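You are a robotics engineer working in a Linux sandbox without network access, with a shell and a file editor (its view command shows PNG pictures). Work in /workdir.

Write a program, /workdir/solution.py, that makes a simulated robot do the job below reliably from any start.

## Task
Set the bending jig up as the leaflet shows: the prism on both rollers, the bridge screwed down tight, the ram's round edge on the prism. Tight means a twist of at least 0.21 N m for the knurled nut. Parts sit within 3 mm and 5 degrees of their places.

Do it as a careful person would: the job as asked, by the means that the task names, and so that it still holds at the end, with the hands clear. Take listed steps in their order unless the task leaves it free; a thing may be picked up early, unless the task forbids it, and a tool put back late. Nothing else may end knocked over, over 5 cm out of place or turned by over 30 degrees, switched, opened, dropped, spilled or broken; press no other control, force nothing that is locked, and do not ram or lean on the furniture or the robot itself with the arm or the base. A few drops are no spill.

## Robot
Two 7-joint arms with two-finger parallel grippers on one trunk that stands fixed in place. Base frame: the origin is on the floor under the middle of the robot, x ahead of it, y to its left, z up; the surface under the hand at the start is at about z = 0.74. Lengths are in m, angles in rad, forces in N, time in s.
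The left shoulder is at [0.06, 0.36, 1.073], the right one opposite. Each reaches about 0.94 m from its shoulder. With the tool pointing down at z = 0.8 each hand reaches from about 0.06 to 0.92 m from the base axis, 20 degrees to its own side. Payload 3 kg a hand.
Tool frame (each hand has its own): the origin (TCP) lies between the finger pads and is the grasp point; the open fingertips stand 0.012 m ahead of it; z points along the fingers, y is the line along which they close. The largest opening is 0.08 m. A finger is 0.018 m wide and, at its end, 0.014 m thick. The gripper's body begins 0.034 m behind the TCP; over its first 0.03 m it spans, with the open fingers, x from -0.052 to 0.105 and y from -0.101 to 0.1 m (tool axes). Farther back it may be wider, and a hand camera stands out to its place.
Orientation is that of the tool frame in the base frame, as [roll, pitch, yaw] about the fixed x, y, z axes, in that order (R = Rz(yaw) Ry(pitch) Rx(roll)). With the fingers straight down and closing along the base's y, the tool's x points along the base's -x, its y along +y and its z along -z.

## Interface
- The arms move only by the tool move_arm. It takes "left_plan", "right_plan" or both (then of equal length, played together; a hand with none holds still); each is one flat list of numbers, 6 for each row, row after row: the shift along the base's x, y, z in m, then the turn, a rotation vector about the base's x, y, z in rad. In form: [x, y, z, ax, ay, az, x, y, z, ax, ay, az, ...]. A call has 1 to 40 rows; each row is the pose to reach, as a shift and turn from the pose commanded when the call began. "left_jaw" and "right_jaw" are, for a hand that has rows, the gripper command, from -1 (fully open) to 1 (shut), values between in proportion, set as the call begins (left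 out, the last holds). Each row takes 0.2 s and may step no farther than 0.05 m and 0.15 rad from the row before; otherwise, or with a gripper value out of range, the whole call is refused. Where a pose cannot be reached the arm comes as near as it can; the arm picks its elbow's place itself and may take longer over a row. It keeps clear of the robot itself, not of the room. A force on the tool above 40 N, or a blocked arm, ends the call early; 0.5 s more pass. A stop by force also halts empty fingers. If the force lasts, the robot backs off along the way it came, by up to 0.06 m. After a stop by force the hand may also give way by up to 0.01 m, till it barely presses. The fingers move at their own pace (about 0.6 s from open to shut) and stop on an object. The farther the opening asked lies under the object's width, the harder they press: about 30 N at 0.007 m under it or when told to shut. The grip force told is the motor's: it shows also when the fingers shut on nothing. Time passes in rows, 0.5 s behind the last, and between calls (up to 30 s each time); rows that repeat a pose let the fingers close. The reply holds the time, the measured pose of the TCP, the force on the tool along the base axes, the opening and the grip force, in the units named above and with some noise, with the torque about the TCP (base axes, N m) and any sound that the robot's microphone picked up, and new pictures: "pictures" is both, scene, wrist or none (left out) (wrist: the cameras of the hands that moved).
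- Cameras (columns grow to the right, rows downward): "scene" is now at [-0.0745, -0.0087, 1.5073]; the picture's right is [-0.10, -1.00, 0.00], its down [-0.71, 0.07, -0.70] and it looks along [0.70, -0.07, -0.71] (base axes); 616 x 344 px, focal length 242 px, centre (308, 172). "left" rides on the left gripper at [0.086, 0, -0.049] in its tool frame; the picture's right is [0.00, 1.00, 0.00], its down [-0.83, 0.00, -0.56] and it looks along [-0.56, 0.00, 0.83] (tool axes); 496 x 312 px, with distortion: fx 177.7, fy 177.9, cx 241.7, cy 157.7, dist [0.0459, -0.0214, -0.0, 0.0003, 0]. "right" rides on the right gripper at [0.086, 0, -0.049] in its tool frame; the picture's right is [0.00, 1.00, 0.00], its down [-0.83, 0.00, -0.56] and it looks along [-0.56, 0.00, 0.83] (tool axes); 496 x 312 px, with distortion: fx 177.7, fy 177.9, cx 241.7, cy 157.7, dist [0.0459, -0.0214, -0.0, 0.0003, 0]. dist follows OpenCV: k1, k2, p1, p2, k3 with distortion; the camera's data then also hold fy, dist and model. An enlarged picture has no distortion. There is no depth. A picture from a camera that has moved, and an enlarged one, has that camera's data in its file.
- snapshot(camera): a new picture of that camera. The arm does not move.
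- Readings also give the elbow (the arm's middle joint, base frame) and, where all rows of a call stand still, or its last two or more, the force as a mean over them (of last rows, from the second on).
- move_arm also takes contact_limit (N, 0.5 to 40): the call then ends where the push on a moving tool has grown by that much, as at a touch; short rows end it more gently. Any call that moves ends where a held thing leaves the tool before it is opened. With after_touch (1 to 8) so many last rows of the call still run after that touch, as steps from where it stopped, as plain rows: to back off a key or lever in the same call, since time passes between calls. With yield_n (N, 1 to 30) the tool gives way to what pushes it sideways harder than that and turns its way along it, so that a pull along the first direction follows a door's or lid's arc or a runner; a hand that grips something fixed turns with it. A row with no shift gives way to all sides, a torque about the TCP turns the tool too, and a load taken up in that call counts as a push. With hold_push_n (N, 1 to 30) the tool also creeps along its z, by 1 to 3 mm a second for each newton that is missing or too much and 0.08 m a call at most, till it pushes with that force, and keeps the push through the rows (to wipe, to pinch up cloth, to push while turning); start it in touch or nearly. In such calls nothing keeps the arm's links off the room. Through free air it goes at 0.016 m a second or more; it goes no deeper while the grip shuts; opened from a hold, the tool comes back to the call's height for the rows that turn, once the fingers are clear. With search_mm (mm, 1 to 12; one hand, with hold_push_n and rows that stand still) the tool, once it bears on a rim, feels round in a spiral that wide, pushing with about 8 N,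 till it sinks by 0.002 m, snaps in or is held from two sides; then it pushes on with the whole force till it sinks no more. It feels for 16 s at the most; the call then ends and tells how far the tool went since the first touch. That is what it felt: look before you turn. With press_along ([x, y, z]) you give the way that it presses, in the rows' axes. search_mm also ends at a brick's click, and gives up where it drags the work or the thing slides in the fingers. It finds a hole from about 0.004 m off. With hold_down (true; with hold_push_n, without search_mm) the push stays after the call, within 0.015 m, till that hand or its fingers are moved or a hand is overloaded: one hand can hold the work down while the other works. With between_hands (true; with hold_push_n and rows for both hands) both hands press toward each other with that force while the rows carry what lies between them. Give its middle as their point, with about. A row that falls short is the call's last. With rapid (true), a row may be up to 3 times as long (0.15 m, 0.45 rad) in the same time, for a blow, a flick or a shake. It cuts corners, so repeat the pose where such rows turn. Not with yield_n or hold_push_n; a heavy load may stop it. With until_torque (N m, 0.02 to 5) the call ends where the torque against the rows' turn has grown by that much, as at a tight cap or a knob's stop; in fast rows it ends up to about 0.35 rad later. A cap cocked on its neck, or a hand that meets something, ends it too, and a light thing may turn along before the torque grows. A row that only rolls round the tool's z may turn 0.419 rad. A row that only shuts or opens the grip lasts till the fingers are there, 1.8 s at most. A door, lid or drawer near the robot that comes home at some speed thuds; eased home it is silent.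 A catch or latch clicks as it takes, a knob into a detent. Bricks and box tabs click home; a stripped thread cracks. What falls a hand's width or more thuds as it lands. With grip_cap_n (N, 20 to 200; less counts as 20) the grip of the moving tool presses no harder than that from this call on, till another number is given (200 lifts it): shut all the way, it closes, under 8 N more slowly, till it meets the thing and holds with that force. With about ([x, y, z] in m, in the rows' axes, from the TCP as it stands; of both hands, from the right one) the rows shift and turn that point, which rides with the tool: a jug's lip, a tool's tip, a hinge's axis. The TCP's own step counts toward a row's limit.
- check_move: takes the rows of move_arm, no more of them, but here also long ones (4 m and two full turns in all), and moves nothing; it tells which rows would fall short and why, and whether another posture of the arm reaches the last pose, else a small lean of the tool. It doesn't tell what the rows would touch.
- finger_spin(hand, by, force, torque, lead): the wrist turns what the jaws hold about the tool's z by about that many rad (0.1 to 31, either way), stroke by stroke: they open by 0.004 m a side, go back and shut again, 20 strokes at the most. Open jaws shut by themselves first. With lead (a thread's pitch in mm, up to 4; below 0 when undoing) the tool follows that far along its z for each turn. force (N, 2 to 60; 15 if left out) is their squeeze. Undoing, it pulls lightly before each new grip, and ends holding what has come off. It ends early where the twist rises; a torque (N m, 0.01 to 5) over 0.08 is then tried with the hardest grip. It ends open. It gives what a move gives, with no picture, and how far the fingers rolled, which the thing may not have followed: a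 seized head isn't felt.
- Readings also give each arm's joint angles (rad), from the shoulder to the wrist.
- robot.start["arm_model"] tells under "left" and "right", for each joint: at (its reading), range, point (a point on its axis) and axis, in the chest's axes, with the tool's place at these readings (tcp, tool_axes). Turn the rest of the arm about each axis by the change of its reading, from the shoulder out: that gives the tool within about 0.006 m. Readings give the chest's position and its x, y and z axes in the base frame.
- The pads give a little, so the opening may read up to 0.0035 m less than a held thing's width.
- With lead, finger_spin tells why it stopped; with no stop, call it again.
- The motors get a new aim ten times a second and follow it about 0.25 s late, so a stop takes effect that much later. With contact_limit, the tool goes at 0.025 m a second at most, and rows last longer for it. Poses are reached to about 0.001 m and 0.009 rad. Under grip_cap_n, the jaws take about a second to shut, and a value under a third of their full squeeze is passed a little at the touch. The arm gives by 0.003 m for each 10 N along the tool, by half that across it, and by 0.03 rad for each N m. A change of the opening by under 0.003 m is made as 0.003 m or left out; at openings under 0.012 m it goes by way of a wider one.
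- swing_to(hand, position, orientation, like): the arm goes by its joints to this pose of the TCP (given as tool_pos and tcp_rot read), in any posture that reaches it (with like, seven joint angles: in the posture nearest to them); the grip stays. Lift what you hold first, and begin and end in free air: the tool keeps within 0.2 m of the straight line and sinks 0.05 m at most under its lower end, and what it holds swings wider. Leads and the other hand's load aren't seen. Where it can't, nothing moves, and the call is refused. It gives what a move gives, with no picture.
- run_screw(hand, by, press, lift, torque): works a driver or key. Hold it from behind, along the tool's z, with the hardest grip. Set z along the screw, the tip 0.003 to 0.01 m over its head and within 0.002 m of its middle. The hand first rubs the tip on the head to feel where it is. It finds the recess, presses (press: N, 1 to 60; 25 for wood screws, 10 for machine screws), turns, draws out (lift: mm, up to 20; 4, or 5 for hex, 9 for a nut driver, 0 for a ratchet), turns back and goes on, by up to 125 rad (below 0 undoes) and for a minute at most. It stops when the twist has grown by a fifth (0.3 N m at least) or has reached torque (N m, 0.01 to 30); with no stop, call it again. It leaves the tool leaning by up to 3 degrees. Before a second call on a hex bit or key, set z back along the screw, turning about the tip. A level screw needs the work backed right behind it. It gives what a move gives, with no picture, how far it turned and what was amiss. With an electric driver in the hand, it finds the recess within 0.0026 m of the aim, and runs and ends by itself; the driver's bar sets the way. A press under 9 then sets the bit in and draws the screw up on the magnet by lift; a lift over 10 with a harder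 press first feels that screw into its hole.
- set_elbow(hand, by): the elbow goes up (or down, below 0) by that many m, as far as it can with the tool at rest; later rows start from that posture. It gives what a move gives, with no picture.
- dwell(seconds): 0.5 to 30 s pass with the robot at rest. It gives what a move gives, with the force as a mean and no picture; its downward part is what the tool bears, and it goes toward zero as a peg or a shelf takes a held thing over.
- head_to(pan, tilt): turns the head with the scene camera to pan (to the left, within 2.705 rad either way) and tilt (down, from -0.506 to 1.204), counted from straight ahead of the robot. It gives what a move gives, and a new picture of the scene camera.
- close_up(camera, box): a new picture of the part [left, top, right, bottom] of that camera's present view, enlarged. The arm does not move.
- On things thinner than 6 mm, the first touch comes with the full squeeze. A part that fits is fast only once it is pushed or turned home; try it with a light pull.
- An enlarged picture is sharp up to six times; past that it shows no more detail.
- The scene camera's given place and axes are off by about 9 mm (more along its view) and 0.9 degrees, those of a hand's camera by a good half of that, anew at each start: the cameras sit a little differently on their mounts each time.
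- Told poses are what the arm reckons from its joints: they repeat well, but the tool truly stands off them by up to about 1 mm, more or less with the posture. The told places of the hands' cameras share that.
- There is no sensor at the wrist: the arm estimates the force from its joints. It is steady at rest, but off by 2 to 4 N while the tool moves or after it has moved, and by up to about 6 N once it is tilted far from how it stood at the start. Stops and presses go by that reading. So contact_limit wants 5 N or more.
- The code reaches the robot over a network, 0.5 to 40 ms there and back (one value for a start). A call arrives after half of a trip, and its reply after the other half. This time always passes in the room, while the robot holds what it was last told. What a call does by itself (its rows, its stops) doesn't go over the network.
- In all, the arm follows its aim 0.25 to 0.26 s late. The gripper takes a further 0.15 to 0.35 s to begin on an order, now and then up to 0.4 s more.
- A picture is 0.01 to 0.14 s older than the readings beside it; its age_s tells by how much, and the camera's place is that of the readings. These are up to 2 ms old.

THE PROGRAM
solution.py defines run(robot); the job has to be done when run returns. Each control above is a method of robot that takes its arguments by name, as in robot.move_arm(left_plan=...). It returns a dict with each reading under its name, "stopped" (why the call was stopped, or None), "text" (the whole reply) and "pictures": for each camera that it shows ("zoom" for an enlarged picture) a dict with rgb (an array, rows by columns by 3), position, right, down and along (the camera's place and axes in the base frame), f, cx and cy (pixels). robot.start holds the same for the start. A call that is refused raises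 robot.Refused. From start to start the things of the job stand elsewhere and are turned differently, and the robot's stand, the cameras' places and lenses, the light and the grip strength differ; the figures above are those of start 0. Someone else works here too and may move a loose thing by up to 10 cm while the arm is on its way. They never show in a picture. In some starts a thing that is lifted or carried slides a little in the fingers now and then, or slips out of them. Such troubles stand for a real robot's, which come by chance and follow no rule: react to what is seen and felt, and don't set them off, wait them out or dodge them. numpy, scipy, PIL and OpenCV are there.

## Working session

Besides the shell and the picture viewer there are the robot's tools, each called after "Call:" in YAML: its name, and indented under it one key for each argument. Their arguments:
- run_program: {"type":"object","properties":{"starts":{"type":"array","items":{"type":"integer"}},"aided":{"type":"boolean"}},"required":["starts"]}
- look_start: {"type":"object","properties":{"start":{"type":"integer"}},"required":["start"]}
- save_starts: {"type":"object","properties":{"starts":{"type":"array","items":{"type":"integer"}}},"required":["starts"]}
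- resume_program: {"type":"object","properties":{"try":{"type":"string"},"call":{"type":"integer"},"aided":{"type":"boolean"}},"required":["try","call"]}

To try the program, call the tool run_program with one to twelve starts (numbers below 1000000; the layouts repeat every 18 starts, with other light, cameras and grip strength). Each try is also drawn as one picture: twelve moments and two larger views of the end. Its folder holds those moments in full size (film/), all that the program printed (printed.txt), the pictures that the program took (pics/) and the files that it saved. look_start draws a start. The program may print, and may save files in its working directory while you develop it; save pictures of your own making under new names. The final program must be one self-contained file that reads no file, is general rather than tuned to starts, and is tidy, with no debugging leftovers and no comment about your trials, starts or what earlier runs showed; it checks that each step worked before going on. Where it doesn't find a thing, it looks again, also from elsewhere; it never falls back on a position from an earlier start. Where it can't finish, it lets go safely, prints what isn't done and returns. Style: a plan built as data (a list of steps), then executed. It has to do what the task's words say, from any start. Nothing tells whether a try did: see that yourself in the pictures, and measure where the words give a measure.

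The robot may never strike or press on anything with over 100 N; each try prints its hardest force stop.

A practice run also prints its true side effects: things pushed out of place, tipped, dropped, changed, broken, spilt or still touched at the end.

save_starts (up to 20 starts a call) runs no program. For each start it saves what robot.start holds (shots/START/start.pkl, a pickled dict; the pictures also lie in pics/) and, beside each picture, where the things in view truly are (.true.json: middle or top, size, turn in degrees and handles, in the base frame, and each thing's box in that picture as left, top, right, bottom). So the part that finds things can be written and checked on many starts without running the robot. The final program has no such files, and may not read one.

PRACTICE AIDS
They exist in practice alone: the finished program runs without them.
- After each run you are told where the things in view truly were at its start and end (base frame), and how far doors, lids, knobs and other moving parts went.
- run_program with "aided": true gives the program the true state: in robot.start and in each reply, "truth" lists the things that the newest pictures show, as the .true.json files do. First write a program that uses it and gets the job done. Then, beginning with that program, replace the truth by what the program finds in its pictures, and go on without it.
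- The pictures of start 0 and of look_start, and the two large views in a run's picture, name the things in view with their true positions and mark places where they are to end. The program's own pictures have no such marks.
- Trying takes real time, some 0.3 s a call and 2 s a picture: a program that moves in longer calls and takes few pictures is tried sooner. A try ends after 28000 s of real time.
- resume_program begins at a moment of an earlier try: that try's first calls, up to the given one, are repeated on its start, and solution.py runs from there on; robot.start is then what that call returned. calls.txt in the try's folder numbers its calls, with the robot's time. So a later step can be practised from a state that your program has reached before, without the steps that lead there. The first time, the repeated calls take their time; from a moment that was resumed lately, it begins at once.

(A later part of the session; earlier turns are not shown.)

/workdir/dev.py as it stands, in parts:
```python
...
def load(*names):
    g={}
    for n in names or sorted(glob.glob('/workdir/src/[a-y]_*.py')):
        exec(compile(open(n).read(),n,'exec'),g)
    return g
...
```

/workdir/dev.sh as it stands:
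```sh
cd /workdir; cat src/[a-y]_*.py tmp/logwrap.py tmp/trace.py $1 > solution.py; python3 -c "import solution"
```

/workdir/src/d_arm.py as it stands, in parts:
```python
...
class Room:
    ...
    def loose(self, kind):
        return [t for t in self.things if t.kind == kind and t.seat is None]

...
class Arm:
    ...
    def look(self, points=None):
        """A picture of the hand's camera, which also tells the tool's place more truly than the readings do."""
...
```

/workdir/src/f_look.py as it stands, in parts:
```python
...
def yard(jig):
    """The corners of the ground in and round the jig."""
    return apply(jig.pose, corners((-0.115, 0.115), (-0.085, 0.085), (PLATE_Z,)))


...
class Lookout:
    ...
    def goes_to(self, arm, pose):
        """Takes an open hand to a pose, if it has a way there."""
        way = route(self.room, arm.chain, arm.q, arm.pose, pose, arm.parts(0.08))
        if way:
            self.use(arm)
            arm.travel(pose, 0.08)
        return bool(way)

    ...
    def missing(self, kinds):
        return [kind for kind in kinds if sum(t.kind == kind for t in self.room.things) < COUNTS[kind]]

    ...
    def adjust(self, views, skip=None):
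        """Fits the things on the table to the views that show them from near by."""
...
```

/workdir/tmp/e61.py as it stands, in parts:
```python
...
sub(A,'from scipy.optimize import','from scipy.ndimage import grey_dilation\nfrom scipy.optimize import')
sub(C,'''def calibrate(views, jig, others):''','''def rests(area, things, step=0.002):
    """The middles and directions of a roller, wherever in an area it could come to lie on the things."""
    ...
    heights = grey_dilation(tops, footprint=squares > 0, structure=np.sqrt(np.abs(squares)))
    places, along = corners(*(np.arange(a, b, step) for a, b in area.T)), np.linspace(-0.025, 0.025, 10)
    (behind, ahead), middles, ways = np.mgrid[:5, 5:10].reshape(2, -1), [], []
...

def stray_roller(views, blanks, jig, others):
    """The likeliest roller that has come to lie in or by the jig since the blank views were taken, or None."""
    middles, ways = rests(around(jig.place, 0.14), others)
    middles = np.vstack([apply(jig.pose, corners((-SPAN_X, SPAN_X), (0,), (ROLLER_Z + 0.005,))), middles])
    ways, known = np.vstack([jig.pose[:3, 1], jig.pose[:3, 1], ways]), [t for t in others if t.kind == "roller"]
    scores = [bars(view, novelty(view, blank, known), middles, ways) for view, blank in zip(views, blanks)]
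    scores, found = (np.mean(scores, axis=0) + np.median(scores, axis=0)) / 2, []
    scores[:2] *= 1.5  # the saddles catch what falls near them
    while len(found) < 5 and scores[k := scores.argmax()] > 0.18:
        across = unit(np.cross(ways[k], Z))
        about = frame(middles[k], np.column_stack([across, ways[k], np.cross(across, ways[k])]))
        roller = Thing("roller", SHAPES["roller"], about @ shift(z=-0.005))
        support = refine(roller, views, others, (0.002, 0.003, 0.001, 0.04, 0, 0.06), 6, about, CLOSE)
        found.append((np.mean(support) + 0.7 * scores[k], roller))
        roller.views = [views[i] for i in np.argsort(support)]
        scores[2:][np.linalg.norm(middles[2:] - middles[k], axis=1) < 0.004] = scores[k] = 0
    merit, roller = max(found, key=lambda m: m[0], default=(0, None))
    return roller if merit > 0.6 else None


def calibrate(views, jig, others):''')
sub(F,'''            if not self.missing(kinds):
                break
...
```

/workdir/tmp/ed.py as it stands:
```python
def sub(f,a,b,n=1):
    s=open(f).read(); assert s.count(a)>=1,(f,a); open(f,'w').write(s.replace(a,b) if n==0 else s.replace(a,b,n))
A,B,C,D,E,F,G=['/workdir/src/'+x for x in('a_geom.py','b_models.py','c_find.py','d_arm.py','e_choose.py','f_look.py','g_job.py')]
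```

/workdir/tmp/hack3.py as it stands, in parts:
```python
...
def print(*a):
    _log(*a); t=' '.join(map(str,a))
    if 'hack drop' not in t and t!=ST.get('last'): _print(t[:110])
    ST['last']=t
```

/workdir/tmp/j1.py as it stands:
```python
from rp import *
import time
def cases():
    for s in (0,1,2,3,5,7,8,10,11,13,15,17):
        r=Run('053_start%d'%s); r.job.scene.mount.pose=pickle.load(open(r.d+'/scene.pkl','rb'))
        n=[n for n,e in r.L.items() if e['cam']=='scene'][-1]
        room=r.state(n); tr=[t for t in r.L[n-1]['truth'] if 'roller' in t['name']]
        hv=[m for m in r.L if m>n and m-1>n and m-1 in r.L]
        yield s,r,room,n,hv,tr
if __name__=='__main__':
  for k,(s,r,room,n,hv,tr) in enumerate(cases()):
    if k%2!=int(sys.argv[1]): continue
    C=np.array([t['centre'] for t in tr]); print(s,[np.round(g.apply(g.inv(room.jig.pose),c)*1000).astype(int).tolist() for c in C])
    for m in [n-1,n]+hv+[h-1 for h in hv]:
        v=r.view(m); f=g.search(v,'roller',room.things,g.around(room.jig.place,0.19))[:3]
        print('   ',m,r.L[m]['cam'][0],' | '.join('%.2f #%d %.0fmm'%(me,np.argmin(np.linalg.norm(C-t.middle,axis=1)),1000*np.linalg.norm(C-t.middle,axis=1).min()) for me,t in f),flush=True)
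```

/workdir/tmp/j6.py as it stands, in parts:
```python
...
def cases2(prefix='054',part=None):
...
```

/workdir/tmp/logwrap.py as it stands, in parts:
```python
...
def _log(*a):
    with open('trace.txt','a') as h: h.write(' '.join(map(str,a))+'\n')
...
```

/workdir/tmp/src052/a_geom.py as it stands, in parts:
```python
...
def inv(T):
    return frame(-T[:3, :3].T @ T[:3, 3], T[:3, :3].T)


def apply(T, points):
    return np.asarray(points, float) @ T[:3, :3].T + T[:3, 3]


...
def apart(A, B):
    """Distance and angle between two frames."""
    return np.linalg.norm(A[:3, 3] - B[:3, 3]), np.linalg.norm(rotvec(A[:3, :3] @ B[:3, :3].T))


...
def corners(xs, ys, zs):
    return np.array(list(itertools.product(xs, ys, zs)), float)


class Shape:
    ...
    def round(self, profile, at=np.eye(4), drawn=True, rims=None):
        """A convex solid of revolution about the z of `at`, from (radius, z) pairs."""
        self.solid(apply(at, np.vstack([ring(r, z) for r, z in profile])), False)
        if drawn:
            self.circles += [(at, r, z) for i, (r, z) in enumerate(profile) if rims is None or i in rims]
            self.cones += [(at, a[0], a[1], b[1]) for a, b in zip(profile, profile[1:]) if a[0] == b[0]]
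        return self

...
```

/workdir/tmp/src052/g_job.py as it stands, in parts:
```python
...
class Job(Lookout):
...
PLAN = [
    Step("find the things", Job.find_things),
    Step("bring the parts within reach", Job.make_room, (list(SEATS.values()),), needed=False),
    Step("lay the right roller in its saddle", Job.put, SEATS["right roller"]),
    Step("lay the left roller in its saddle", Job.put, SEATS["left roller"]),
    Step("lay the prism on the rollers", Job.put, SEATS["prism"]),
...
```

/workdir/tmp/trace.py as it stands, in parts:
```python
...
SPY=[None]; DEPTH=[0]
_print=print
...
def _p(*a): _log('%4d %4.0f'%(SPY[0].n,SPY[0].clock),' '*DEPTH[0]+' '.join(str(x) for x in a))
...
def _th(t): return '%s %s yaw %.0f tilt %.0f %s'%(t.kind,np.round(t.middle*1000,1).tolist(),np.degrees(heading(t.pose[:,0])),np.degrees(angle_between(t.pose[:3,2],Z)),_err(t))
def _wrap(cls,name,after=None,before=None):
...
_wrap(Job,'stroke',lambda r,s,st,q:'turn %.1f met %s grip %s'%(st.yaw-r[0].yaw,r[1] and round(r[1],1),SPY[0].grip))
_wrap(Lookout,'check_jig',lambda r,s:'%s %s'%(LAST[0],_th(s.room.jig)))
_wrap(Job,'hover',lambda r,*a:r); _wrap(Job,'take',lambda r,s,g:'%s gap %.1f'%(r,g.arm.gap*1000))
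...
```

```bash
cd /workdir/tmp && python3 - <<'EOF'
s=open('e61.py').read()
s=s[:s.index("sub(F,'''            if not self.missing(kinds):")]
s=s.replace('def stray_roller(views, blanks, jig, others):\n    """The likeliest roller that has come to lie in or by the jig since the blank views were taken, or None."""',
 'def stray_roller(views, jig, others):\n    """The likeliest roller that has come to lie in or by the jig, from views with their blanks; or None."""')
s=s.replace("for view, blank in zip(views, blanks)]","for view, blank in views.items()]")
s=s.replace("roller.views = [views[i] for i in np.argsort(support)]","roller.views = sorted(views, key=dict(zip(views, support)).get)")
s=s.replace("places, along = corners(*(np.arange(a, b, step) for a, b in area.T)), np.linspace(-0.025, 0.025, 10)","places, along = corners(*(np.arange(a, b, step) for a, b in area.T)), np.linspace(-0.025, 0.025, 10)")
s+='''
sub(A,"""def corners(xs, ys, zs):
    return np.array(list(itertools.product(xs, ys, zs)), float)""","""def corners(*ranges):
    return np.array(list(itertools.product(*ranges)), float)""")
sub(D,"""    def seated(self, kind):""","""    def strayed(self, part):
        \\"\\"\\"Whether it's a loose roller in or right by the jig, where colours hardly tell the two apart.\\"\\"\\"
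        if part.kind != "roller" or part.seat is not None:
            return False
        return (np.abs(apply(inv(self.jig.pose), part.middle)[:2]) < (0.125, 0.095)).all()

    def seated(self, kind):""")
sub(F,"""            if not self.missing(kinds):
                break

    def sightings""","""            if view is first and "roller" in kinds:
                self.search_jig()
            if not self.missing(kinds):
                break
        self.phantoms |= {kind: [] for kind in self.missing(kinds)}

    def search_jig(self):
        \\"\\"\\"Looks into the jig for rollers that are missing or not well known there; tells whether it found any.\\"\\"\\"
        room, before = self.room, self.room.things
        room.things = known = [thing for thing in before if not room.strayed(thing) or thing.views]
        arm = min(self.arms, key=lambda arm: np.linalg.norm(arm.chain.shoulder - room.jig.place))
        views = {arm.look(yard(room.jig)): blank for blank in arm.blanks
                 if self.missing(["roller"]) and self.goes_to(arm, blank.tool)}
        while views and self.missing(["roller"]) and (seen := stray_roller(views, room.jig, room.things)):
            room.things = room.things + [seen]
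        if room.things is known:
            room.things = before
        return room.things is not before

    def sightings""")
sub(F,"""        if not part.aloft:
            self.adjust([view], part)""","""        fallen = part.aloft or (self.room.strayed(part) and part.views)
        if not fallen:
            self.adjust([view], part)""")
sub(F,"guesses = [seen] if part.aloft else","guesses = [seen] if fallen else")
sub(F,"self.room.things = others if part.aloft else self.room.things","self.room.things = others if fallen else self.room.things")
sub(F,"""tells whether a hand got to see it.\\"\\"\\"
""","""tells whether a hand got to see it.\\"\\"\\"
        if self.room.strayed(part) and self.search_jig():
            return True
""")
sub(F,"""            if min(support) > 0.5:
                merit""","""            if min(support) > (0.4 if self.room.strayed(part) else 0.5):
                merit""")
sub(G,"""            parts = [part for part in self.room.loose(kind) if part.aloft] or self.room.loose(kind)
""","""            parts = self.room.loose(kind)
            parts = [part for part in parts if part.aloft or self.room.strayed(part)] or parts
""")
'''
open('e61.py','w').write(s)
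EOF
python3 e61.py && cat > j9.py <<'EOF'
from j6 import *
for s,room,pairs,tr in cases2(part=int(sys.argv[1])):
    C=np.array([t['centre'] for t in tr]); t0=time.time(); others=list(room.things); out=[]
    for rnd in range(2-len(room.seated('roller'))):
        t=g.stray_roller(dict(pairs),room.jig,others)
        if t is None: out.append('none'); break
        d=np.linalg.norm(C-t.middle,axis=1); out.append('%.1f %s'%(1000*d.min(),np.round(apply(inv(room.jig.pose),C[d.argmin()])*1000).astype(int).tolist())); others.append(t)
    print(s,' | '.join(out),'%.0fs'%(time.time()-t0))
EOF
sed -i 's/^def rests/def rests_old/' rod.py; export OMP_NUM_THREADS=1; python3 j9.py 0 > o0.txt 2>&1 & python3 j9.py 1 > o1.txt 2>&1; wait; cat o0.txt o1.txt; cat hack3.py
```

```text
0a 0.4 [-50, 0, 40] | none 6s
0b 1.2 [50, 0, 40] | 0.4 [-50, 0, 40] 6s
12a none 2s
12b 7.6 [-114, -40, 5] 3s
15a 1.6 [-115, 40, 5] | none 5s
15b 1.1 [51, 0, 40] | 0.8 [-115, 40, 5] 6s
2a 0.2 [-49, 0, 40] | none 5s
2b 0.4 [-49, 0, 40] | 0.9 [36, -8, 23] 6s
5a 2.9 [-76, 4, 23] | none 5s
5b 0.5 [-76, 4, 23] | 2.3 [45, -3, 45] 6s
8a none 2s
8b 1.6 [-51, -1, 40] 3s
10a none 2s
10b none 2s
14a 0.6 [-50, 0, 40] | none 5s
14b 1.1 [34, 1, 23] | 0.5 [-50, 0, 40] 6s
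16a none 2s
16b none 2s
4a none 2s
4b 1.1 [-109, -60, 5] 3s
6a 1.1 [35, -6, 23] | none 5s
6b 1.2 [-3, -9, 23] | 0.8 [35, -6, 23] 6s
9a 1.3 [32, 0, 23] | none 5s
9b 1.3 [32, 0, 23] | 0.8 [-50, 1, 40] 6s

import os
RNG=np.random.default_rng(int.from_bytes(os.urandom(4),'little')); ST=dict(left=None,count={})
_take=Job.take
def _take2(self,grip):
    key=len([t for t in self.room.things if t.seat is not None]); n=ST['count'].get(key,0)
    ST['key']=key; ST['left']=RNG.uniform(0.04,0.33) if n<2 and ST.get('real') else None
    return _take(self,grip)
Job.take=_take2
_fetch=Job.fetch
def _fetch2(self,*a): ST['real']=True; return _fetch(self,*a)
Job.fetch=_fetch2
_move=Arm.move
def _move2(self,poses,gap=None,**o):
    if self.load is None or ST['left'] is None: return _move(self,poses,gap,**o)
    steps=np.cumsum([apart(a,b)[0] for a,b in zip([self.wanted]+poses,poses)])
    if steps[-1]<ST['left']: ST['left']-=steps[-1]; return _move(self,poses,gap,**o)
    k=int(np.searchsorted(steps,ST['left'])); ST['left']=None
    if np.linalg.norm((poses[k][:3,3]-self.room.jig.place)[:2])<0.075 or 'contact_limit' in o: return _move(self,poses,gap,**o)
    if k>1 and not _move(self,poses[:k-1],gap,**o): return False
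    ST['count'][ST['key']]=ST['count'].get(ST['key'],0)+1
    _move(self,poses[max(k-1,0):k+3],self.width+0.02); _move(self,[self.wanted],0)
    _log('   [%d t=0] STOP hack: the held thing left the tool'%SPY[0].n); _p('move False HACK',self.load.kind,'at',_ds(poses[k]))
    self.stop='hack drop'; return False
Arm.move=_move2
PLAN[:]=[s for s in PLAN if 'screw' not in s.name]
def print(*a):
    _log(*a); t=' '.join(map(str,a))
    if 'hack drop' not in t and t!=ST.get('last'): _print(t[:110])
    ST['last']=t
```

```bash
cd /workdir/tmp && cat > hack10.py <<'EOF'

import os
RNG=np.random.default_rng(int.from_bytes(os.urandom(4),'little')); ST=dict(armed=False,count={})
_aim=Job.aim
def _aim2(self,arm,seat):
    key=len([t for t in self.room.things if t.seat is not None]); ST['key']=key
    ST['armed']=arm.load.kind in KINDS_ and not ST['count'].get(key)
    try: return _aim(self,arm,seat)
    finally: ST['armed']=False
Job.aim=_aim2
_move=Arm.move
def _move2(self,poses,gap=None,**o):
    if self.load is None or not ST['armed'] or len(poses)<4: return _move(self,poses,gap,**o)
    loc=np.array([apply(inv(self.room.jig.pose),T[:3,3]) for T in poses])
    ks=np.flatnonzero((abs(loc[:,0])<0.115)&(abs(loc[:,1])<0.09))
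    if not len(ks): return _move(self,poses,gap,**o)
    w=np.array([0.004+np.linalg.norm((loc[k]-loc[max(k-1,0)])[:2]) for k in ks]); k=int(RNG.choice(ks,p=w/w.sum())); ST['armed']=False
    if k>1 and not _move(self,poses[:k-1],gap,**o): return False
    ST['count'][ST['key']]=1
    _move(self,poses[max(k-1,0):k+2],self.width+0.02); _move(self,[self.wanted],0)
    _log('   [%d t=0] STOP hack: the held thing left the tool'%SPY[0].n); _p('move False HACK',self.load.kind,'at',np.round(loc[k]*1000))
    self.stop='hack drop'; return False
Arm.move=_move2
def print(*a):
    _log(*a); t=' '.join(map(str,a))
    if 'hack drop' not in t and t!=ST.get('last'): _print(t[:110])
    ST['last']=t
EOF
cat > hack10r.py <<'EOF'
KINDS_=('roller',)
PLAN[:]=PLAN[:1]+PLAN[2:4]+PLAN[-1:]
EOF
python3 - <<'EOF'
s=open('trace.py').read()
s=s.replace("_wrap(Lookout,'check_jig'","_wrap(None,'stray_roller',lambda r,v,j,o:r and '%s local %s'%(_th(r),np.round(apply(inv(j.pose),r.middle)*1000)) or 'none')\n_wrap(Lookout,'check_jig'")
open('trace.py','w').write(s)
EOF
cd .. && sh dev.sh "tmp/hack10.py tmp/hack10r.py"
```

```text
(no output)
```

Call:
run_program:
  starts: [1,3,7,11,13,17,18,20,23,24,27,33]
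  aided: true

```text
start 1: the program ran to its end; ended at 275 s after 161 calls; force stops 0; side effects: none; picture: runs/055_start1/film.png
truly, at the start (base frame, m): support roller middle [0.655, 0.299, 0.761], turned -91.0 degrees; support roller middle [0.654, 0.238, 0.761], turned -91.0 degrees; concrete prism middle [0.817, -0.364, 0.76], turned 148.0 degrees; blue bridge middle [0.512, 0.127, 0.749], turned 4.0 degrees; loading ram middle [0.444, -0.13, 0.75], turned -117.0 degrees; knurled nut middle [0.49, 0.232, 0.747], turned 171.0 degrees; knurled nut middle [0.516, 0.337, 0.747], turned 3.0 degrees; parts board middle [0.69, 0.268, 0.75], turned -91.0 degrees; wooden holder middle [0.743, -0.25, 0.754], turned -90.0 degrees; bending jig base middle [0.708, 0.04, 0.81], turned -90.0 degrees
truly, at the end (base frame, m): support roller middle [0.708, 0.09, 0.78], turned 90.0 degrees; support roller middle [0.708, -0.011, 0.78], turned -90.0 degrees; concrete prism middle [0.817, -0.364, 0.76], turned 148.0 degrees; blue bridge middle [0.512, 0.127, 0.749], turned 4.0 degrees; loading ram middle [0.442, -0.129, 0.75], turned -113.0 degrees; knurled nut middle [0.49, 0.232, 0.747], turned 171.0 degrees; knurled nut middle [0.516, 0.337, 0.747], turned 3.0 degrees; parts board middle [0.69, 0.27, 0.75], turned -91.0 degrees
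The jig is set up.

start 3: the program ran to its end; ended at 348 s after 206 calls; force stops 0; side effects: none; picture: runs/055_start3/film.png
truly, at the start (base frame, m): support roller middle [0.526, 0.283, 0.761], turned -102.0 degrees; support roller middle [0.514, 0.223, 0.761], turned -102.0 degrees; concrete prism middle [0.467, -0.214, 0.76], turned 149.0 degrees; blue bridge middle [0.787, -0.173, 0.749], turned 37.0 degrees; loading ram middle [0.488, -0.067, 0.75], turned -2.0 degrees; knurled nut middle [0.53, -0.002, 0.747], turned 13.0 degrees; knurled nut middle [0.59, 0.284, 0.755], turned 22.0 degrees; parts board middle [0.554, 0.246, 0.75], turned -102.0 degrees; wooden holder middle [0.693, -0.3, 0.754], turned -90.0 degrees; bending jig base middle [0.658, -0.01, 0.81], turned -90.0 degrees
truly, at the end (base frame, m): support roller middle [0.658, 0.039, 0.78], turned -90.0 degrees; support roller middle [0.658, -0.06, 0.78], turned -90.0 degrees; concrete prism middle [0.467, -0.214, 0.76], turned 149.0 degrees; blue bridge middle [0.787, -0.173, 0.749], turned 37.0 degrees; loading ram middle [0.488, -0.067, 0.75], turned -2.0 degrees; knurled nut middle [0.53, -0.002, 0.747], turned 13.0 degrees; knurled nut middle [0.59, 0.285, 0.755], turned 22.0 degrees; parts board middle [0.554, 0.246, 0.75], turned -102.0 degrees; wooden holder middle [0.693, -0.3, 0.754], turned -90.0 degrees
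lay the right roller in its saddle: the left arm stopped on its way (stopped in row 5 (left hand): the held th
The jig is set up.

start 7: the program ran to its end; ended at 280 s after 148 calls; force stops 0; side effects: none; picture: runs/055_start7/film.png
truly, at the start (base frame, m): support roller middle [0.676, 0.234, 0.761], turned -81.0 degrees; support roller middle [0.686, 0.174, 0.761], turned -81.0 degrees; concrete prism middle [0.625, -0.239, 0.76], turned -38.0 degrees; blue bridge middle [0.461, -0.289, 0.749], turned 37.0 degrees; loading ram middle [0.768, -0.218, 0.75], turned 62.0 degrees; knurled nut middle [0.431, 0.034, 0.747], turned 140.0 degrees; knurled nut middle [0.661, 0.092, 0.747], turned -124.0 degrees; parts board middle [0.716, 0.209, 0.75], turned -81.0 degrees; wooden holder middle [0.693, -0.35, 0.754], turned -90.0 degrees; bending jig base middle [0.658, -0.06, 0.81], turned -90.0 degrees
truly, at the end (base frame, m): support roller middle [0.658, -0.01, 0.78], turned 90.0 degrees; support roller middle [0.658, -0.11, 0.78], turned -90.0 degrees; concrete prism middle [0.625, -0.239, 0.76], turned -38.0 degrees; blue bridge middle [0.461, -0.289, 0.749], turned 37.0 degrees; loading ram middle [0.768, -0.218, 0.75], turned 62.0 degrees; knurled nut middle [0.431, 0.034, 0.747], turned 140.0 degrees; knurled nut middle [0.661, 0.092, 0.747], turned -124.0 degrees; wooden holder middle [0.693, -0.35, 0.754], turned -90.0 degrees
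The jig is set up.

start 11: the program ran to its end; ended at 533 s after 327 calls; force stops 0; side effects: none; picture: runs/055_start11/film.png
truly, at the start (base frame, m): support roller middle [0.689, 0.335, 0.761], turned -104.0 degrees; support roller middle [0.674, 0.275, 0.761], turned -104.0 degrees; concrete prism middle [0.792, 0.023, 0.76], turned 111.0 degrees; blue bridge middle [0.716, -0.121, 0.749], turned -76.0 degrees; loading ram middle [0.597, -0.335, 0.75], turned -39.0 degrees; knurled nut middle [0.537, 0.05, 0.747], turned 152.0 degrees; knurled nut middle [0.544, 0.228, 0.747], turned 129.0 degrees; wooden holder middle [0.693, -0.25, 0.754], turned -90.0 degrees; bending jig base middle [0.658, 0.04, 0.81], turned -90.0 degrees; parts board middle [0.715, 0.296, 0.75], turned -104.0 degrees
truly, at the end (base frame, m): support roller middle [0.658, 0.09, 0.78], turned 90.0 degrees; support roller middle [0.659, -0.011, 0.78], turned -90.0 degrees; concrete prism middle [0.792, 0.023, 0.76], turned 111.0 degrees; blue bridge middle [0.716, -0.121, 0.749], turned -76.0 degrees; loading ram middle [0.597, -0.335, 0.75], turned -39.0 degrees; knurled nut middle [0.537, 0.05, 0.747], turned 152.0 degrees; knurled nut middle [0.544, 0.228, 0.747], turned 129.0 degrees; parts board middle [0.684, 0.32, 0.75], turned -106.0 degrees
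lay the left roller in its saddle: the roller can't be taken where it lies
lay the left roller in its saddle: the roller didn't come up (stopped in row 5 (left hand): the held thing lef
The jig is set up.

start 13: the program ran to its end; ended at 270 s after 154 calls; force stops 0; side effects: none; picture: runs/055_start13/film.png
truly, at the start (base frame, m): support roller middle [0.639, 0.202, 0.761], turned -111.0 degrees; support roller middle [0.618, 0.144, 0.761], turned -111.0 degrees; concrete prism middle [0.418, -0.047, 0.76], turned 154.0 degrees; blue bridge middle [0.737, -0.137, 0.749], turned -160.0 degrees; loading ram middle [0.453, -0.319, 0.75], turned -176.0 degrees; knurled nut middle [0.521, 0.054, 0.747], turned 125.0 degrees; knurled nut middle [0.688, 0.019, 0.747], turned -96.0 degrees; parts board middle [0.661, 0.161, 0.75], turned -111.0 degrees; bending jig base middle [0.608, -0.11, 0.81], turned -90.0 degrees; wooden holder middle [0.643, -0.4, 0.754], turned -90.0 degrees; leaflet middle [0.899, -0.098, 0.873], turned -89.0 degrees
truly, at the end (base frame, m): support roller middle [0.609, -0.161, 0.78], turned -90.0 degrees; support roller middle [0.608, -0.06, 0.78], turned -90.0 degrees; concrete prism middle [0.418, -0.047, 0.76], turned 154.0 degrees; blue bridge middle [0.737, -0.137, 0.749], turned -160.0 degrees; loading ram middle [0.453, -0.319, 0.75], turned -176.0 degrees; knurled nut middle [0.521, 0.054, 0.747], turned 125.0 degrees; knurled nut middle [0.688, 0.019, 0.747], turned -96.0 degrees; wooden holder middle [0.643, -0.4, 0.754], turned -90.0 degrees
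The jig is set up.

start 17: the program ran to its end; ended at 2024 s after 655 calls; force stops 3, the hardest at 40 N; side effects: none; picture: runs/055_start17/film.png
truly, at the start (base frame, m): support roller middle [0.577, 0.252, 0.761], turned -91.0 degrees; support roller middle [0.576, 0.191, 0.761], turned -91.0 degrees; concrete prism middle [0.436, 0.056, 0.76], turned 107.0 degrees; blue bridge middle [0.407, -0.238, 0.749], turned 50.0 degrees; loading ram middle [0.509, -0.366, 0.75], turned -119.0 degrees; knurled nut middle [0.695, 0.28, 0.751], turned -84.0 degrees; knurled nut middle [0.433, 0.202, 0.747], turned 128.0 degrees; parts board middle [0.612, 0.221, 0.75], turned -91.0 degrees; wooden holder middle [0.643, -0.3, 0.754], turned -90.0 degrees; bending jig base middle [0.608, -0.01, 0.81], turned -90.0 degrees; leaflet middle [0.852, -0.054, 0.873], turned -105.0 degrees
truly, at the end (base frame, m): support roller middle [0.608, -0.06, 0.78], turned 90.0 degrees; support roller middle [0.608, 0.039, 0.78], turned 90.0 degrees; concrete prism middle [0.431, 0.057, 0.76], turned 105.0 degrees; blue bridge middle [0.407, -0.238, 0.749], turned 50.0 degrees; loading ram middle [0.509, -0.366, 0.75], turned -119.0 degrees; knurled nut middle [0.695, 0.28, 0.751], turned -84.0 degrees; knurled nut middle [0.433, 0.202, 0.747], turned 128.0 degrees; wooden holder middle [0.643, -0.3, 0.754], turned -90.0 degrees; parts board middle [0.612, 0.222, 0.75], turned -91.0 degrees
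lay the right roller in its saddle: the roller can't be taken where it lies
The jig is set up.

start 18: the program ran to its end; ended at 233 s after 129 calls; force stops 0; side effects: none; picture: runs/055_start18/film.png
truly, at the start (base frame, m): support roller middle [0.646, 0.282, 0.761], turned -101.0 degrees; support roller middle [0.635, 0.222, 0.761], turned -101.0 degrees; concrete prism middle [0.63, -0.34, 0.76], turned 69.0 degrees; blue bridge middle [0.751, -0.205, 0.749], turned 106.0 degrees; loading ram middle [0.535, -0.081, 0.75], turned -71.0 degrees; knurled nut middle [0.53, 0.081, 0.747], turned -88.0 degrees; knurled nut middle [0.815, 0.137, 0.747], turned 62.0 degrees; parts board middle [0.675, 0.245, 0.75], turned -101.0 degrees; bending jig base middle [0.758, -0.01, 0.81], turned -90.0 degrees; wooden holder middle [0.793, -0.3, 0.754], turned -90.0 degrees; leaflet middle [0.997, 0.013, 0.873], turned -104.0 degrees
truly, at the end (base frame, m): support roller middle [0.758, 0.04, 0.78], turned -90.0 degrees; support roller middle [0.758, -0.06, 0.78], turned -90.0 degrees; concrete prism middle [0.63, -0.34, 0.76], turned 69.0 degrees; blue bridge middle [0.751, -0.205, 0.749], turned 106.0 degrees; loading ram middle [0.535, -0.081, 0.75], turned -71.0 degrees; knurled nut middle [0.53, 0.081, 0.747], turned -88.0 degrees; knurled nut middle [0.815, 0.137, 0.747], turned 62.0 degrees
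The jig is set up.

start 20: the program ran to its end; ended at 423 s after 194 calls; force stops 0; side effects: none; picture: runs/055_start20/film.png
truly, at the start (base frame, m): support roller middle [0.586, 0.299, 0.761], turned -105.0 degrees; support roller middle [0.57, 0.239, 0.761], turned -105.0 degrees; concrete prism middle [0.431, -0.095, 0.76], turned 49.0 degrees; blue bridge middle [0.567, -0.286, 0.749], turned -65.0 degrees; loading ram middle [0.722, -0.158, 0.75], turned -151.0 degrees; knurled nut middle [0.652, 0.328, 0.752], turned 175.0 degrees; knurled nut middle [0.639, -0.097, 0.747], turned 94.0 degrees; parts board middle [0.612, 0.26, 0.75], turned -105.0 degrees; wooden holder middle [0.693, -0.25, 0.754], turned -90.0 degrees; bending jig base middle [0.658, 0.04, 0.81], turned -90.0 degrees; leaflet middle [0.853, 0.144, 0.873], turned -91.0 degrees
truly, at the end (base frame, m): support roller middle [0.659, 0.09, 0.78], turned 90.0 degrees; support roller middle [0.659, -0.01, 0.78], turned -90.0 degrees; concrete prism middle [0.431, -0.095, 0.76], turned 49.0 degrees; blue bridge middle [0.567, -0.286, 0.749], turned -65.0 degrees; loading ram middle [0.722, -0.158, 0.75], turned -151.0 degrees; knurled nut middle [0.652, 0.328, 0.752], turned 175.0 degrees; knurled nut middle [0.639, -0.097, 0.747], turned 94.0 degrees; parts board middle [0.611, 0.26, 0.75], turned -105.0 degrees
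lay the left roller in its saddle: the left arm stopped on its way (stopped in row 5 (left hand): the held thi
The jig is set up.

start 23: the program ran to its end; ended at 1332 s after 678 calls; force stops 0; side effects: none; picture: runs/055_start23/film.png
truly, at the start (base frame, m): support roller middle [0.774, 0.224, 0.761], turned -94.0 degrees; support roller middle [0.769, 0.163, 0.761], turned -94.0 degrees; concrete prism middle [0.623, -0.276, 0.76], turned -85.0 degrees; blue bridge middle [0.878, -0.119, 0.749], turned 8.0 degrees; loading ram middle [0.59, -0.121, 0.75], turned -36.0 degrees; knurled nut middle [0.654, 0.012, 0.747], turned 81.0 degrees; knurled nut middle [0.606, 0.184, 0.747], turned 161.0 degrees; parts board middle [0.807, 0.191, 0.75], turned -94.0 degrees; wooden holder middle [0.793, -0.3, 0.754], turned -90.0 degrees; bending jig base middle [0.758, -0.01, 0.81], turned -90.0 degrees
truly, at the end (base frame, m): support roller middle [0.755, -0.043, 0.763], turned -92.0 degrees; support roller middle [0.754, -0.06, 0.78], turned -91.0 degrees; concrete prism middle [0.623, -0.276, 0.76], turned -85.0 degrees; blue bridge middle [0.878, -0.119, 0.749], turned 8.0 degrees; loading ram middle [0.59, -0.121, 0.75], turned -36.0 degrees; knurled nut middle [0.654, 0.012, 0.747], turned 81.0 degrees; knurled nut middle [0.606, 0.184, 0.747], turned 161.0 degrees
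lay the right roller in its saddle: the roller can't be taken where it lies
lay the left roller in its saddle: the roller isn't where it was
lay the left roller in its saddle: the roller doesn't show well
lay the left roller in its saddle: the roller isn't where it was
lay the left roller in its saddle: the roller doesn't show well
Not done: lay the left roller in its saddle; take the hands clear

start 24: the program ran to its end; ended at 308 s after 162 calls; force stops 0; side effects: none; picture: runs/055_start24/film.png
truly, at the start (base frame, m): support roller middle [0.725, 0.157, 0.761], turned -87.0 degrees; support roller middle [0.728, 0.095, 0.761], turned -87.0 degrees; concrete prism middle [0.623, -0.101, 0.76], turned -78.0 degrees; blue bridge middle [0.548, -0.275, 0.749], turned -138.0 degrees; loading ram middle [0.812, -0.296, 0.75], turned 126.0 degrees; knurled nut middle [0.845, 0.143, 0.75], turned -76.0 degrees; knurled nut middle [0.632, 0.077, 0.747], turned 93.0 degrees; parts board middle [0.761, 0.128, 0.75], turned -87.0 degrees; bending jig base middle [0.758, -0.11, 0.81], turned -90.0 degrees; wooden holder middle [0.793, -0.4, 0.754], turned -90.0 degrees
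truly, at the end (base frame, m): support roller middle [0.758, -0.16, 0.78], turned -90.0 degrees; support roller middle [0.759, -0.06, 0.78], turned -90.0 degrees; concrete prism middle [0.623, -0.101, 0.76], turned -78.0 degrees; blue bridge middle [0.548, -0.275, 0.749], turned -138.0 degrees; loading ram middle [0.812, -0.296, 0.75], turned 126.0 degrees; knurled nut middle [0.845, 0.143, 0.75], turned -75.0 degrees; knurled nut middle [0.632, 0.077, 0.747], turned 93.0 degrees
The jig is set up.

start 27: the program ran to its end; ended at 270 s after 155 calls; force stops 0; side effects: none; picture: runs/055_start27/film.png
truly, at the start (base frame, m): support roller middle [0.7, 0.343, 0.761], turned -90.0 degrees; support roller middle [0.7, 0.282, 0.761], turned -90.0 degrees; concrete prism middle [0.629, -0.151, 0.76], turned 98.0 degrees; blue bridge middle [0.804, -0.114, 0.749], turned -96.0 degrees; loading ram middle [0.529, -0.093, 0.75], turned -45.0 degrees; knurled nut middle [0.587, 0.162, 0.747], turned 35.0 degrees; knurled nut middle [0.609, 0.412, 0.747], turned -28.0 degrees; wooden holder middle [0.743, -0.2, 0.754], turned -90.0 degrees; parts board middle [0.735, 0.312, 0.75], turned -90.0 degrees; bending jig base middle [0.708, 0.09, 0.81], turned -90.0 degrees
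truly, at the end (base frame, m): support roller middle [0.709, 0.14, 0.78], turned 90.0 degrees; support roller middle [0.708, 0.04, 0.78], turned -90.0 degrees; concrete prism middle [0.629, -0.151, 0.76], turned 98.0 degrees; blue bridge middle [0.804, -0.114, 0.749], turned -96.0 degrees; loading ram middle [0.529, -0.093, 0.75], turned -45.0 degrees; knurled nut middle [0.587, 0.162, 0.747], turned 35.0 degrees
The jig is set up.

start 33: the program ran to its end; ended at 1604 s after 828 calls; force stops 1, the hardest at 40 N; side effects: none; picture: runs/055_start33/film.png
truly, at the start (base frame, m): support roller middle [0.717, 0.264, 0.761], turned -76.0 degrees; support roller middle [0.732, 0.205, 0.761], turned -76.0 degrees; concrete prism middle [0.543, -0.241, 0.76], turned -88.0 degrees; blue bridge middle [0.572, -0.057, 0.749], turned 17.0 degrees; loading ram middle [0.744, -0.391, 0.75], turned -13.0 degrees; knurled nut middle [0.811, -0.046, 0.747], turned 163.0 degrees; knurled nut middle [0.507, 0.163, 0.747], turned 148.0 degrees; wooden holder middle [0.743, -0.3, 0.754], turned -90.0 degrees; parts board middle [0.759, 0.243, 0.75], turned -76.0 degrees; bending jig base middle [0.708, -0.01, 0.81], turned -90.0 degrees
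truly, at the end (base frame, m): support roller middle [0.708, 0.039, 0.78], turned 90.0 degrees; support roller middle [0.708, -0.061, 0.78], turned -90.0 degrees; concrete prism middle [0.543, -0.241, 0.76], turned -88.0 degrees; blue bridge middle [0.573, -0.058, 0.749], turned 17.0 degrees; loading ram middle [0.744, -0.391, 0.75], turned -13.0 degrees; knurled nut middle [0.811, -0.046, 0.747], turned 163.0 degrees; knurled nut middle [0.507, 0.163, 0.747], turned 148.0 degrees
lay the right roller in its saddle: the roller can't be taken where it lies
The jig is set up.
```

```bash
cd /workdir; for s in 11 17 23 33; do echo "== $s"; grep -o "cpu [0-9]*" runs/055_start$s/trace.txt | awk '{t+=$2} END {print t, NR}'; done; grep -v "^      [a-z]" runs/055_start23/trace.txt | grep -v "measure_\|aim \|misfit" | cut -c1-170 | sed -n '8,110p'
```

```text
== 11
158 9
== 17
4836 259
== 23
652 31
== 33
683 35
  30   48 choose_grip left [774.9, 224.9, 769.3] yaw -5 lean 5 > [758.2, -58.9, 788.1] yaw 0 lean 11 op 30  
  33   74  measure True [0.92] roller [773.8, 223.9, 761.0] yaw 86 tilt 0 err [-0.2, -0.1, -0.0] tilt 90 
  33   74 hover True 
  36   78  measure True [0.91, 1.0] roller [773.6, 224.0, 761.1] yaw 86 tilt 0 err [-0.4, 0.0, 0.1] tilt 90 
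  40   82 take True gap 8.7 
   [42 t=86] HEARD thud
   [43 t=0] STOP hack: the held thing left the tool
  43   87   move False HACK roller at [ 13.   1. 150.]
lay the right roller in its saddle: the left arm stopped on its way (hack drop)
  43   87 recover > 
  47   95  check_jig [0.85] jig [759.1, -10.4, 810.0] yaw -90 tilt 0 err [1.1, -0.4, 0.0] tilt 0 
  60  124   stray_roller roller [757.0, -43.8, 763.0] yaw -91 tilt 0 err [-2.0, -0.8, -0.0] tilt 90 local [33. -2. 23.] 
  60  124  survey 
  60  124 recover done (cpu 22)
  60  124 ===== lay the right roller in its saddle
  60  124 choose_grip NONE 
  60  124 choose_grip right [757.0, -43.8, 773.5] yaw 89 lean 0 > [508.0, 60.0, 755.5] yaw 45 lean 0 op 80 rough 
  63  134  measure True [1.0] roller [757.0, -43.6, 763.0] yaw -90 tilt 0 err [-2.0, -0.6, -0.0] tilt 90 
  63  134 hover True 
  66  139  measure True [0.87, 1.0] roller [757.0, -43.5, 763.4] yaw -91 tilt 0 err [-2.0, -0.5, 0.4] tilt 90 
  70  144 take False gap 80.0 
  70  144 choose_grip NONE 
  70  144 choose_grip right [757.0, -43.5, 773.9] yaw 89 lean 0 > [508.0, 60.0, 755.5] yaw 45 lean 0 op 80 rough 
  73  150  measure True [0.87, 1.0, 0.87] roller [757.1, -44.7, 764.1] yaw -91 tilt 0 err [0.1, -0.7, 1.1] tilt 90 
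  73  150 hover True 
  76  154  measure True [1.0] roller [757.1, -44.8, 764.0] yaw -91 tilt 0 err [0.1, -0.8, 1.0] tilt 90 
  80  159 take False gap 80.0 
  80  159 choose_grip NONE 
  80  159 choose_grip right [757.1, -44.8, 774.5] yaw 89 lean 0 > [508.0, 60.0, 755.5] yaw 45 lean 0 op 80 rough 
  83  164  measure True [1.0, 0.81] roller [757.1, -44.7, 764.0] yaw -91 tilt 0 err [0.1, -0.7, 1.0] tilt 90 
  83  164 hover True 
  86  168  measure True [1.0] roller [757.1, -44.8, 764.0] yaw -91 tilt 0 err [0.1, -0.8, 1.0] tilt 90 
  90  173 take False gap 80.0 
  90  173 choose_grip NONE 
  90  173 choose_grip right [757.1, -44.8, 774.5] yaw 89 lean 0 > [508.0, 60.0, 755.5] yaw 45 lean 0 op 80 rough 
  93  178  measure True [0.99, 0.85] roller [757.1, -44.2, 763.6] yaw -92 tilt 0 err [0.1, -0.2, 0.6] tilt 90 
  93  178 hover True 
  96  182  measure True [0.99, 0.85, 1.0] roller [757.1, -44.4, 763.9] yaw -92 tilt 0 err [0.1, -0.4, 0.9] tilt 90 
 100  188 take False gap 80.0 
 100  188 choose_grip NONE 
 100  188 choose_grip right [757.1, -44.4, 774.4] yaw 88 lean 0 > [508.0, 60.0, 755.5] yaw 45 lean 0 op 80 rough 
 103  193  measure True [0.85, 1.0, 0.96] roller [757.1, -44.8, 764.4] yaw -92 tilt 0 err [0.1, -0.8, 1.4] tilt 90 
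 103  193 hover True 
 106  197  measure True [1.0, 0.91, 1.0] roller [757.1, -44.9, 764.5] yaw -92 tilt 0 err [0.1, -0.9, 1.5] tilt 90 
 110  202 take False gap 80.0 
 110  202 choose_grip NONE 
 110  202 choose_grip right [757.0, -44.9, 775.0] yaw 88 lean 0 > [508.0, 60.0, 755.5] yaw 45 lean 0 op 80 rough 
 113  207  measure True [0.94, 1.0, 0.85] roller [757.1, -44.8, 764.3] yaw -92 tilt 0 err [0.1, -0.8, 1.3] tilt 90 
 113  207 hover True 
 116  212  measure True [1.0, 0.87, 0.97] roller [757.1, -44.5, 764.0] yaw -91 tilt 0 err [0.1, -0.5, 1.0] tilt 90 
 120  217 take False gap 80.0 
 120  217 choose_grip NONE 
 120  217 choose_grip right [757.0, -44.5, 774.5] yaw 89 lean 0 > [508.0, 60.0, 755.5] yaw 45 lean 0 op 80 rough 
 123  222  measure True [0.81, 1.0, 0.83] roller [757.1, -43.9, 763.3] yaw -92 tilt 0 err [0.1, 0.1, 0.3] tilt 90 
 123  222 hover True 
 126  227  measure True [1.0, 0.87, 1.0] roller [757.1, -44.2, 763.6] yaw -91 tilt 0 err [0.1, -0.2, 0.6] tilt 90 
 130  232 take False gap 80.0 
 130  232 choose_grip NONE 
 130  232 choose_grip right [757.0, -44.2, 774.1] yaw 89 lean 0 > [508.0, 60.0, 755.5] yaw 45 lean 0 op 80 rough 
 133  238  measure True [0.87, 1.0, 0.87] roller [757.1, -44.5, 764.0] yaw -92 tilt 0 err [0.1, -0.5, 1.0] tilt 90 
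 133  238 hover True 
 136  242  measure True [1.0, 0.87, 1.0] roller [757.0, -44.7, 764.2] yaw -92 tilt 0 err [0.0, -0.7, 1.2] tilt 90 
 140  247 take False gap 80.0 
 140  247  choose_push NONE 
 140  247  choose_push NONE 
 140  247  choose_push NONE (cpu 10)
 140  247  choose_push NONE (cpu 9)
 140  247 nudge False (cpu 32)
 140  247 choose_grip NONE 
 140  247 choose_grip right [757.0, -44.7, 774.7] yaw 88 lean 0 > [508.0, 60.0, 755.5] yaw 45 lean 0 op 80 rough 
 143  278  measure True [0.87, 1.0, 0.81] roller [757.0, -44.9, 764.3] yaw -92 tilt 0 err [0.0, -0.9, 1.3] tilt 90 
 143  278 hover True 
 146  284  measure True [1.0] roller [757.0, -44.9, 764.3] yaw -92 tilt 0 err [0.0, -0.9, 1.3] tilt 90 
 150  289 take False gap 80.0 
 150  289 choose_grip NONE 
 150  289 choose_grip right [757.0, -44.9, 774.8] yaw 88 lean 0 > [508.0, 60.0, 755.5] yaw 45 lean 0 op 80 rough 
 153  294  measure True [1.0, 0.85] roller [757.0, -44.9, 764.3] yaw -92 tilt 0 err [0.0, -0.9, 1.3] tilt 90 
 153  294 hover True 
 156  298  measure True [1.0, 0.85, 1.0] roller [757.0, -44.8, 764.1] yaw -92 tilt 0 err [0.0, -0.8, 1.1] tilt 90 
 160  303 take False gap 80.0 
 160  303 choose_grip NONE 
 160  303 choose_grip right [757.0, -44.8, 774.6] yaw 88 lean 0 > [508.0, 60.0, 755.5] yaw 45 lean 0 op 80 rough 
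 163  308  measure True [0.85, 1.0, 0.91] roller [757.0, -44.5, 763.9] yaw -91 tilt 0 err [0.0, -0.5, 0.9] tilt 90 
 163  308 hover True 
 166  312  measure True [1.0] roller [757.0, -44.5, 763.9] yaw -92 tilt 0 err [0.0, -0.5, 0.9] tilt 90 
 170  318 take False gap 80.0 
 170  318 choose_grip NONE 
 170  318 choose_grip right [757.1, -44.5, 774.4] yaw 88 lean 0 > [508.0, 60.0, 755.5] yaw 45 lean 0 op 80 rough 
 173  322  measure True [1.0, 0.89] roller [757.1, -44.2, 763.7] yaw -92 tilt 0 err [0.1, -0.2, 0.7] tilt 90 
 173  322 hover True 
 176  326  measure True [1.0, 0.91, 1.0] roller [757.1, -44.3, 763.8] yaw -92 tilt 0 err [0.1, -0.3, 0.8] tilt 90 
 180  332 take False gap 80.0 
 180  332 choose_grip NONE 
 180  332 choose_grip right [757.0, -44.3, 774.3] yaw 88 lean 0 > [508.0, 60.0, 755.5] yaw 45 lean 0 op 80 rough 
 183  336  measure True [0.89, 1.0, 0.83] roller [757.0, -44.6, 764.0] yaw -92 tilt 0 err [0.0, -0.6, 1.0] tilt 90 
 183  336 hover True 
 186  340  measure True [1.0, 0.83, 1.0] roller [757.0, -44.9, 764.4] yaw -92 tilt 0 err [0.0, -0.9, 1.4] tilt 90 
 190  346 take False gap 80.0 
 190  346 choose_grip NONE 
 190  346 choose_grip right [757.0, -44.9, 774.9] yaw 88 lean 0 > [508.0, 60.0, 755.5] yaw 45 lean 0 op 80 rough 
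 193  350  measure True [1.0] roller [757.0, -45.2, 764.3] yaw -91 tilt 0 err [0.0, -1.2, 1.3] tilt 90 
 193  350 hover True 
 196  355  measure True [1.0] roller [757.0, -45.2, 764.3] yaw -92 tilt 0 err [0.0, -1.2, 1.3] tilt 90 
```

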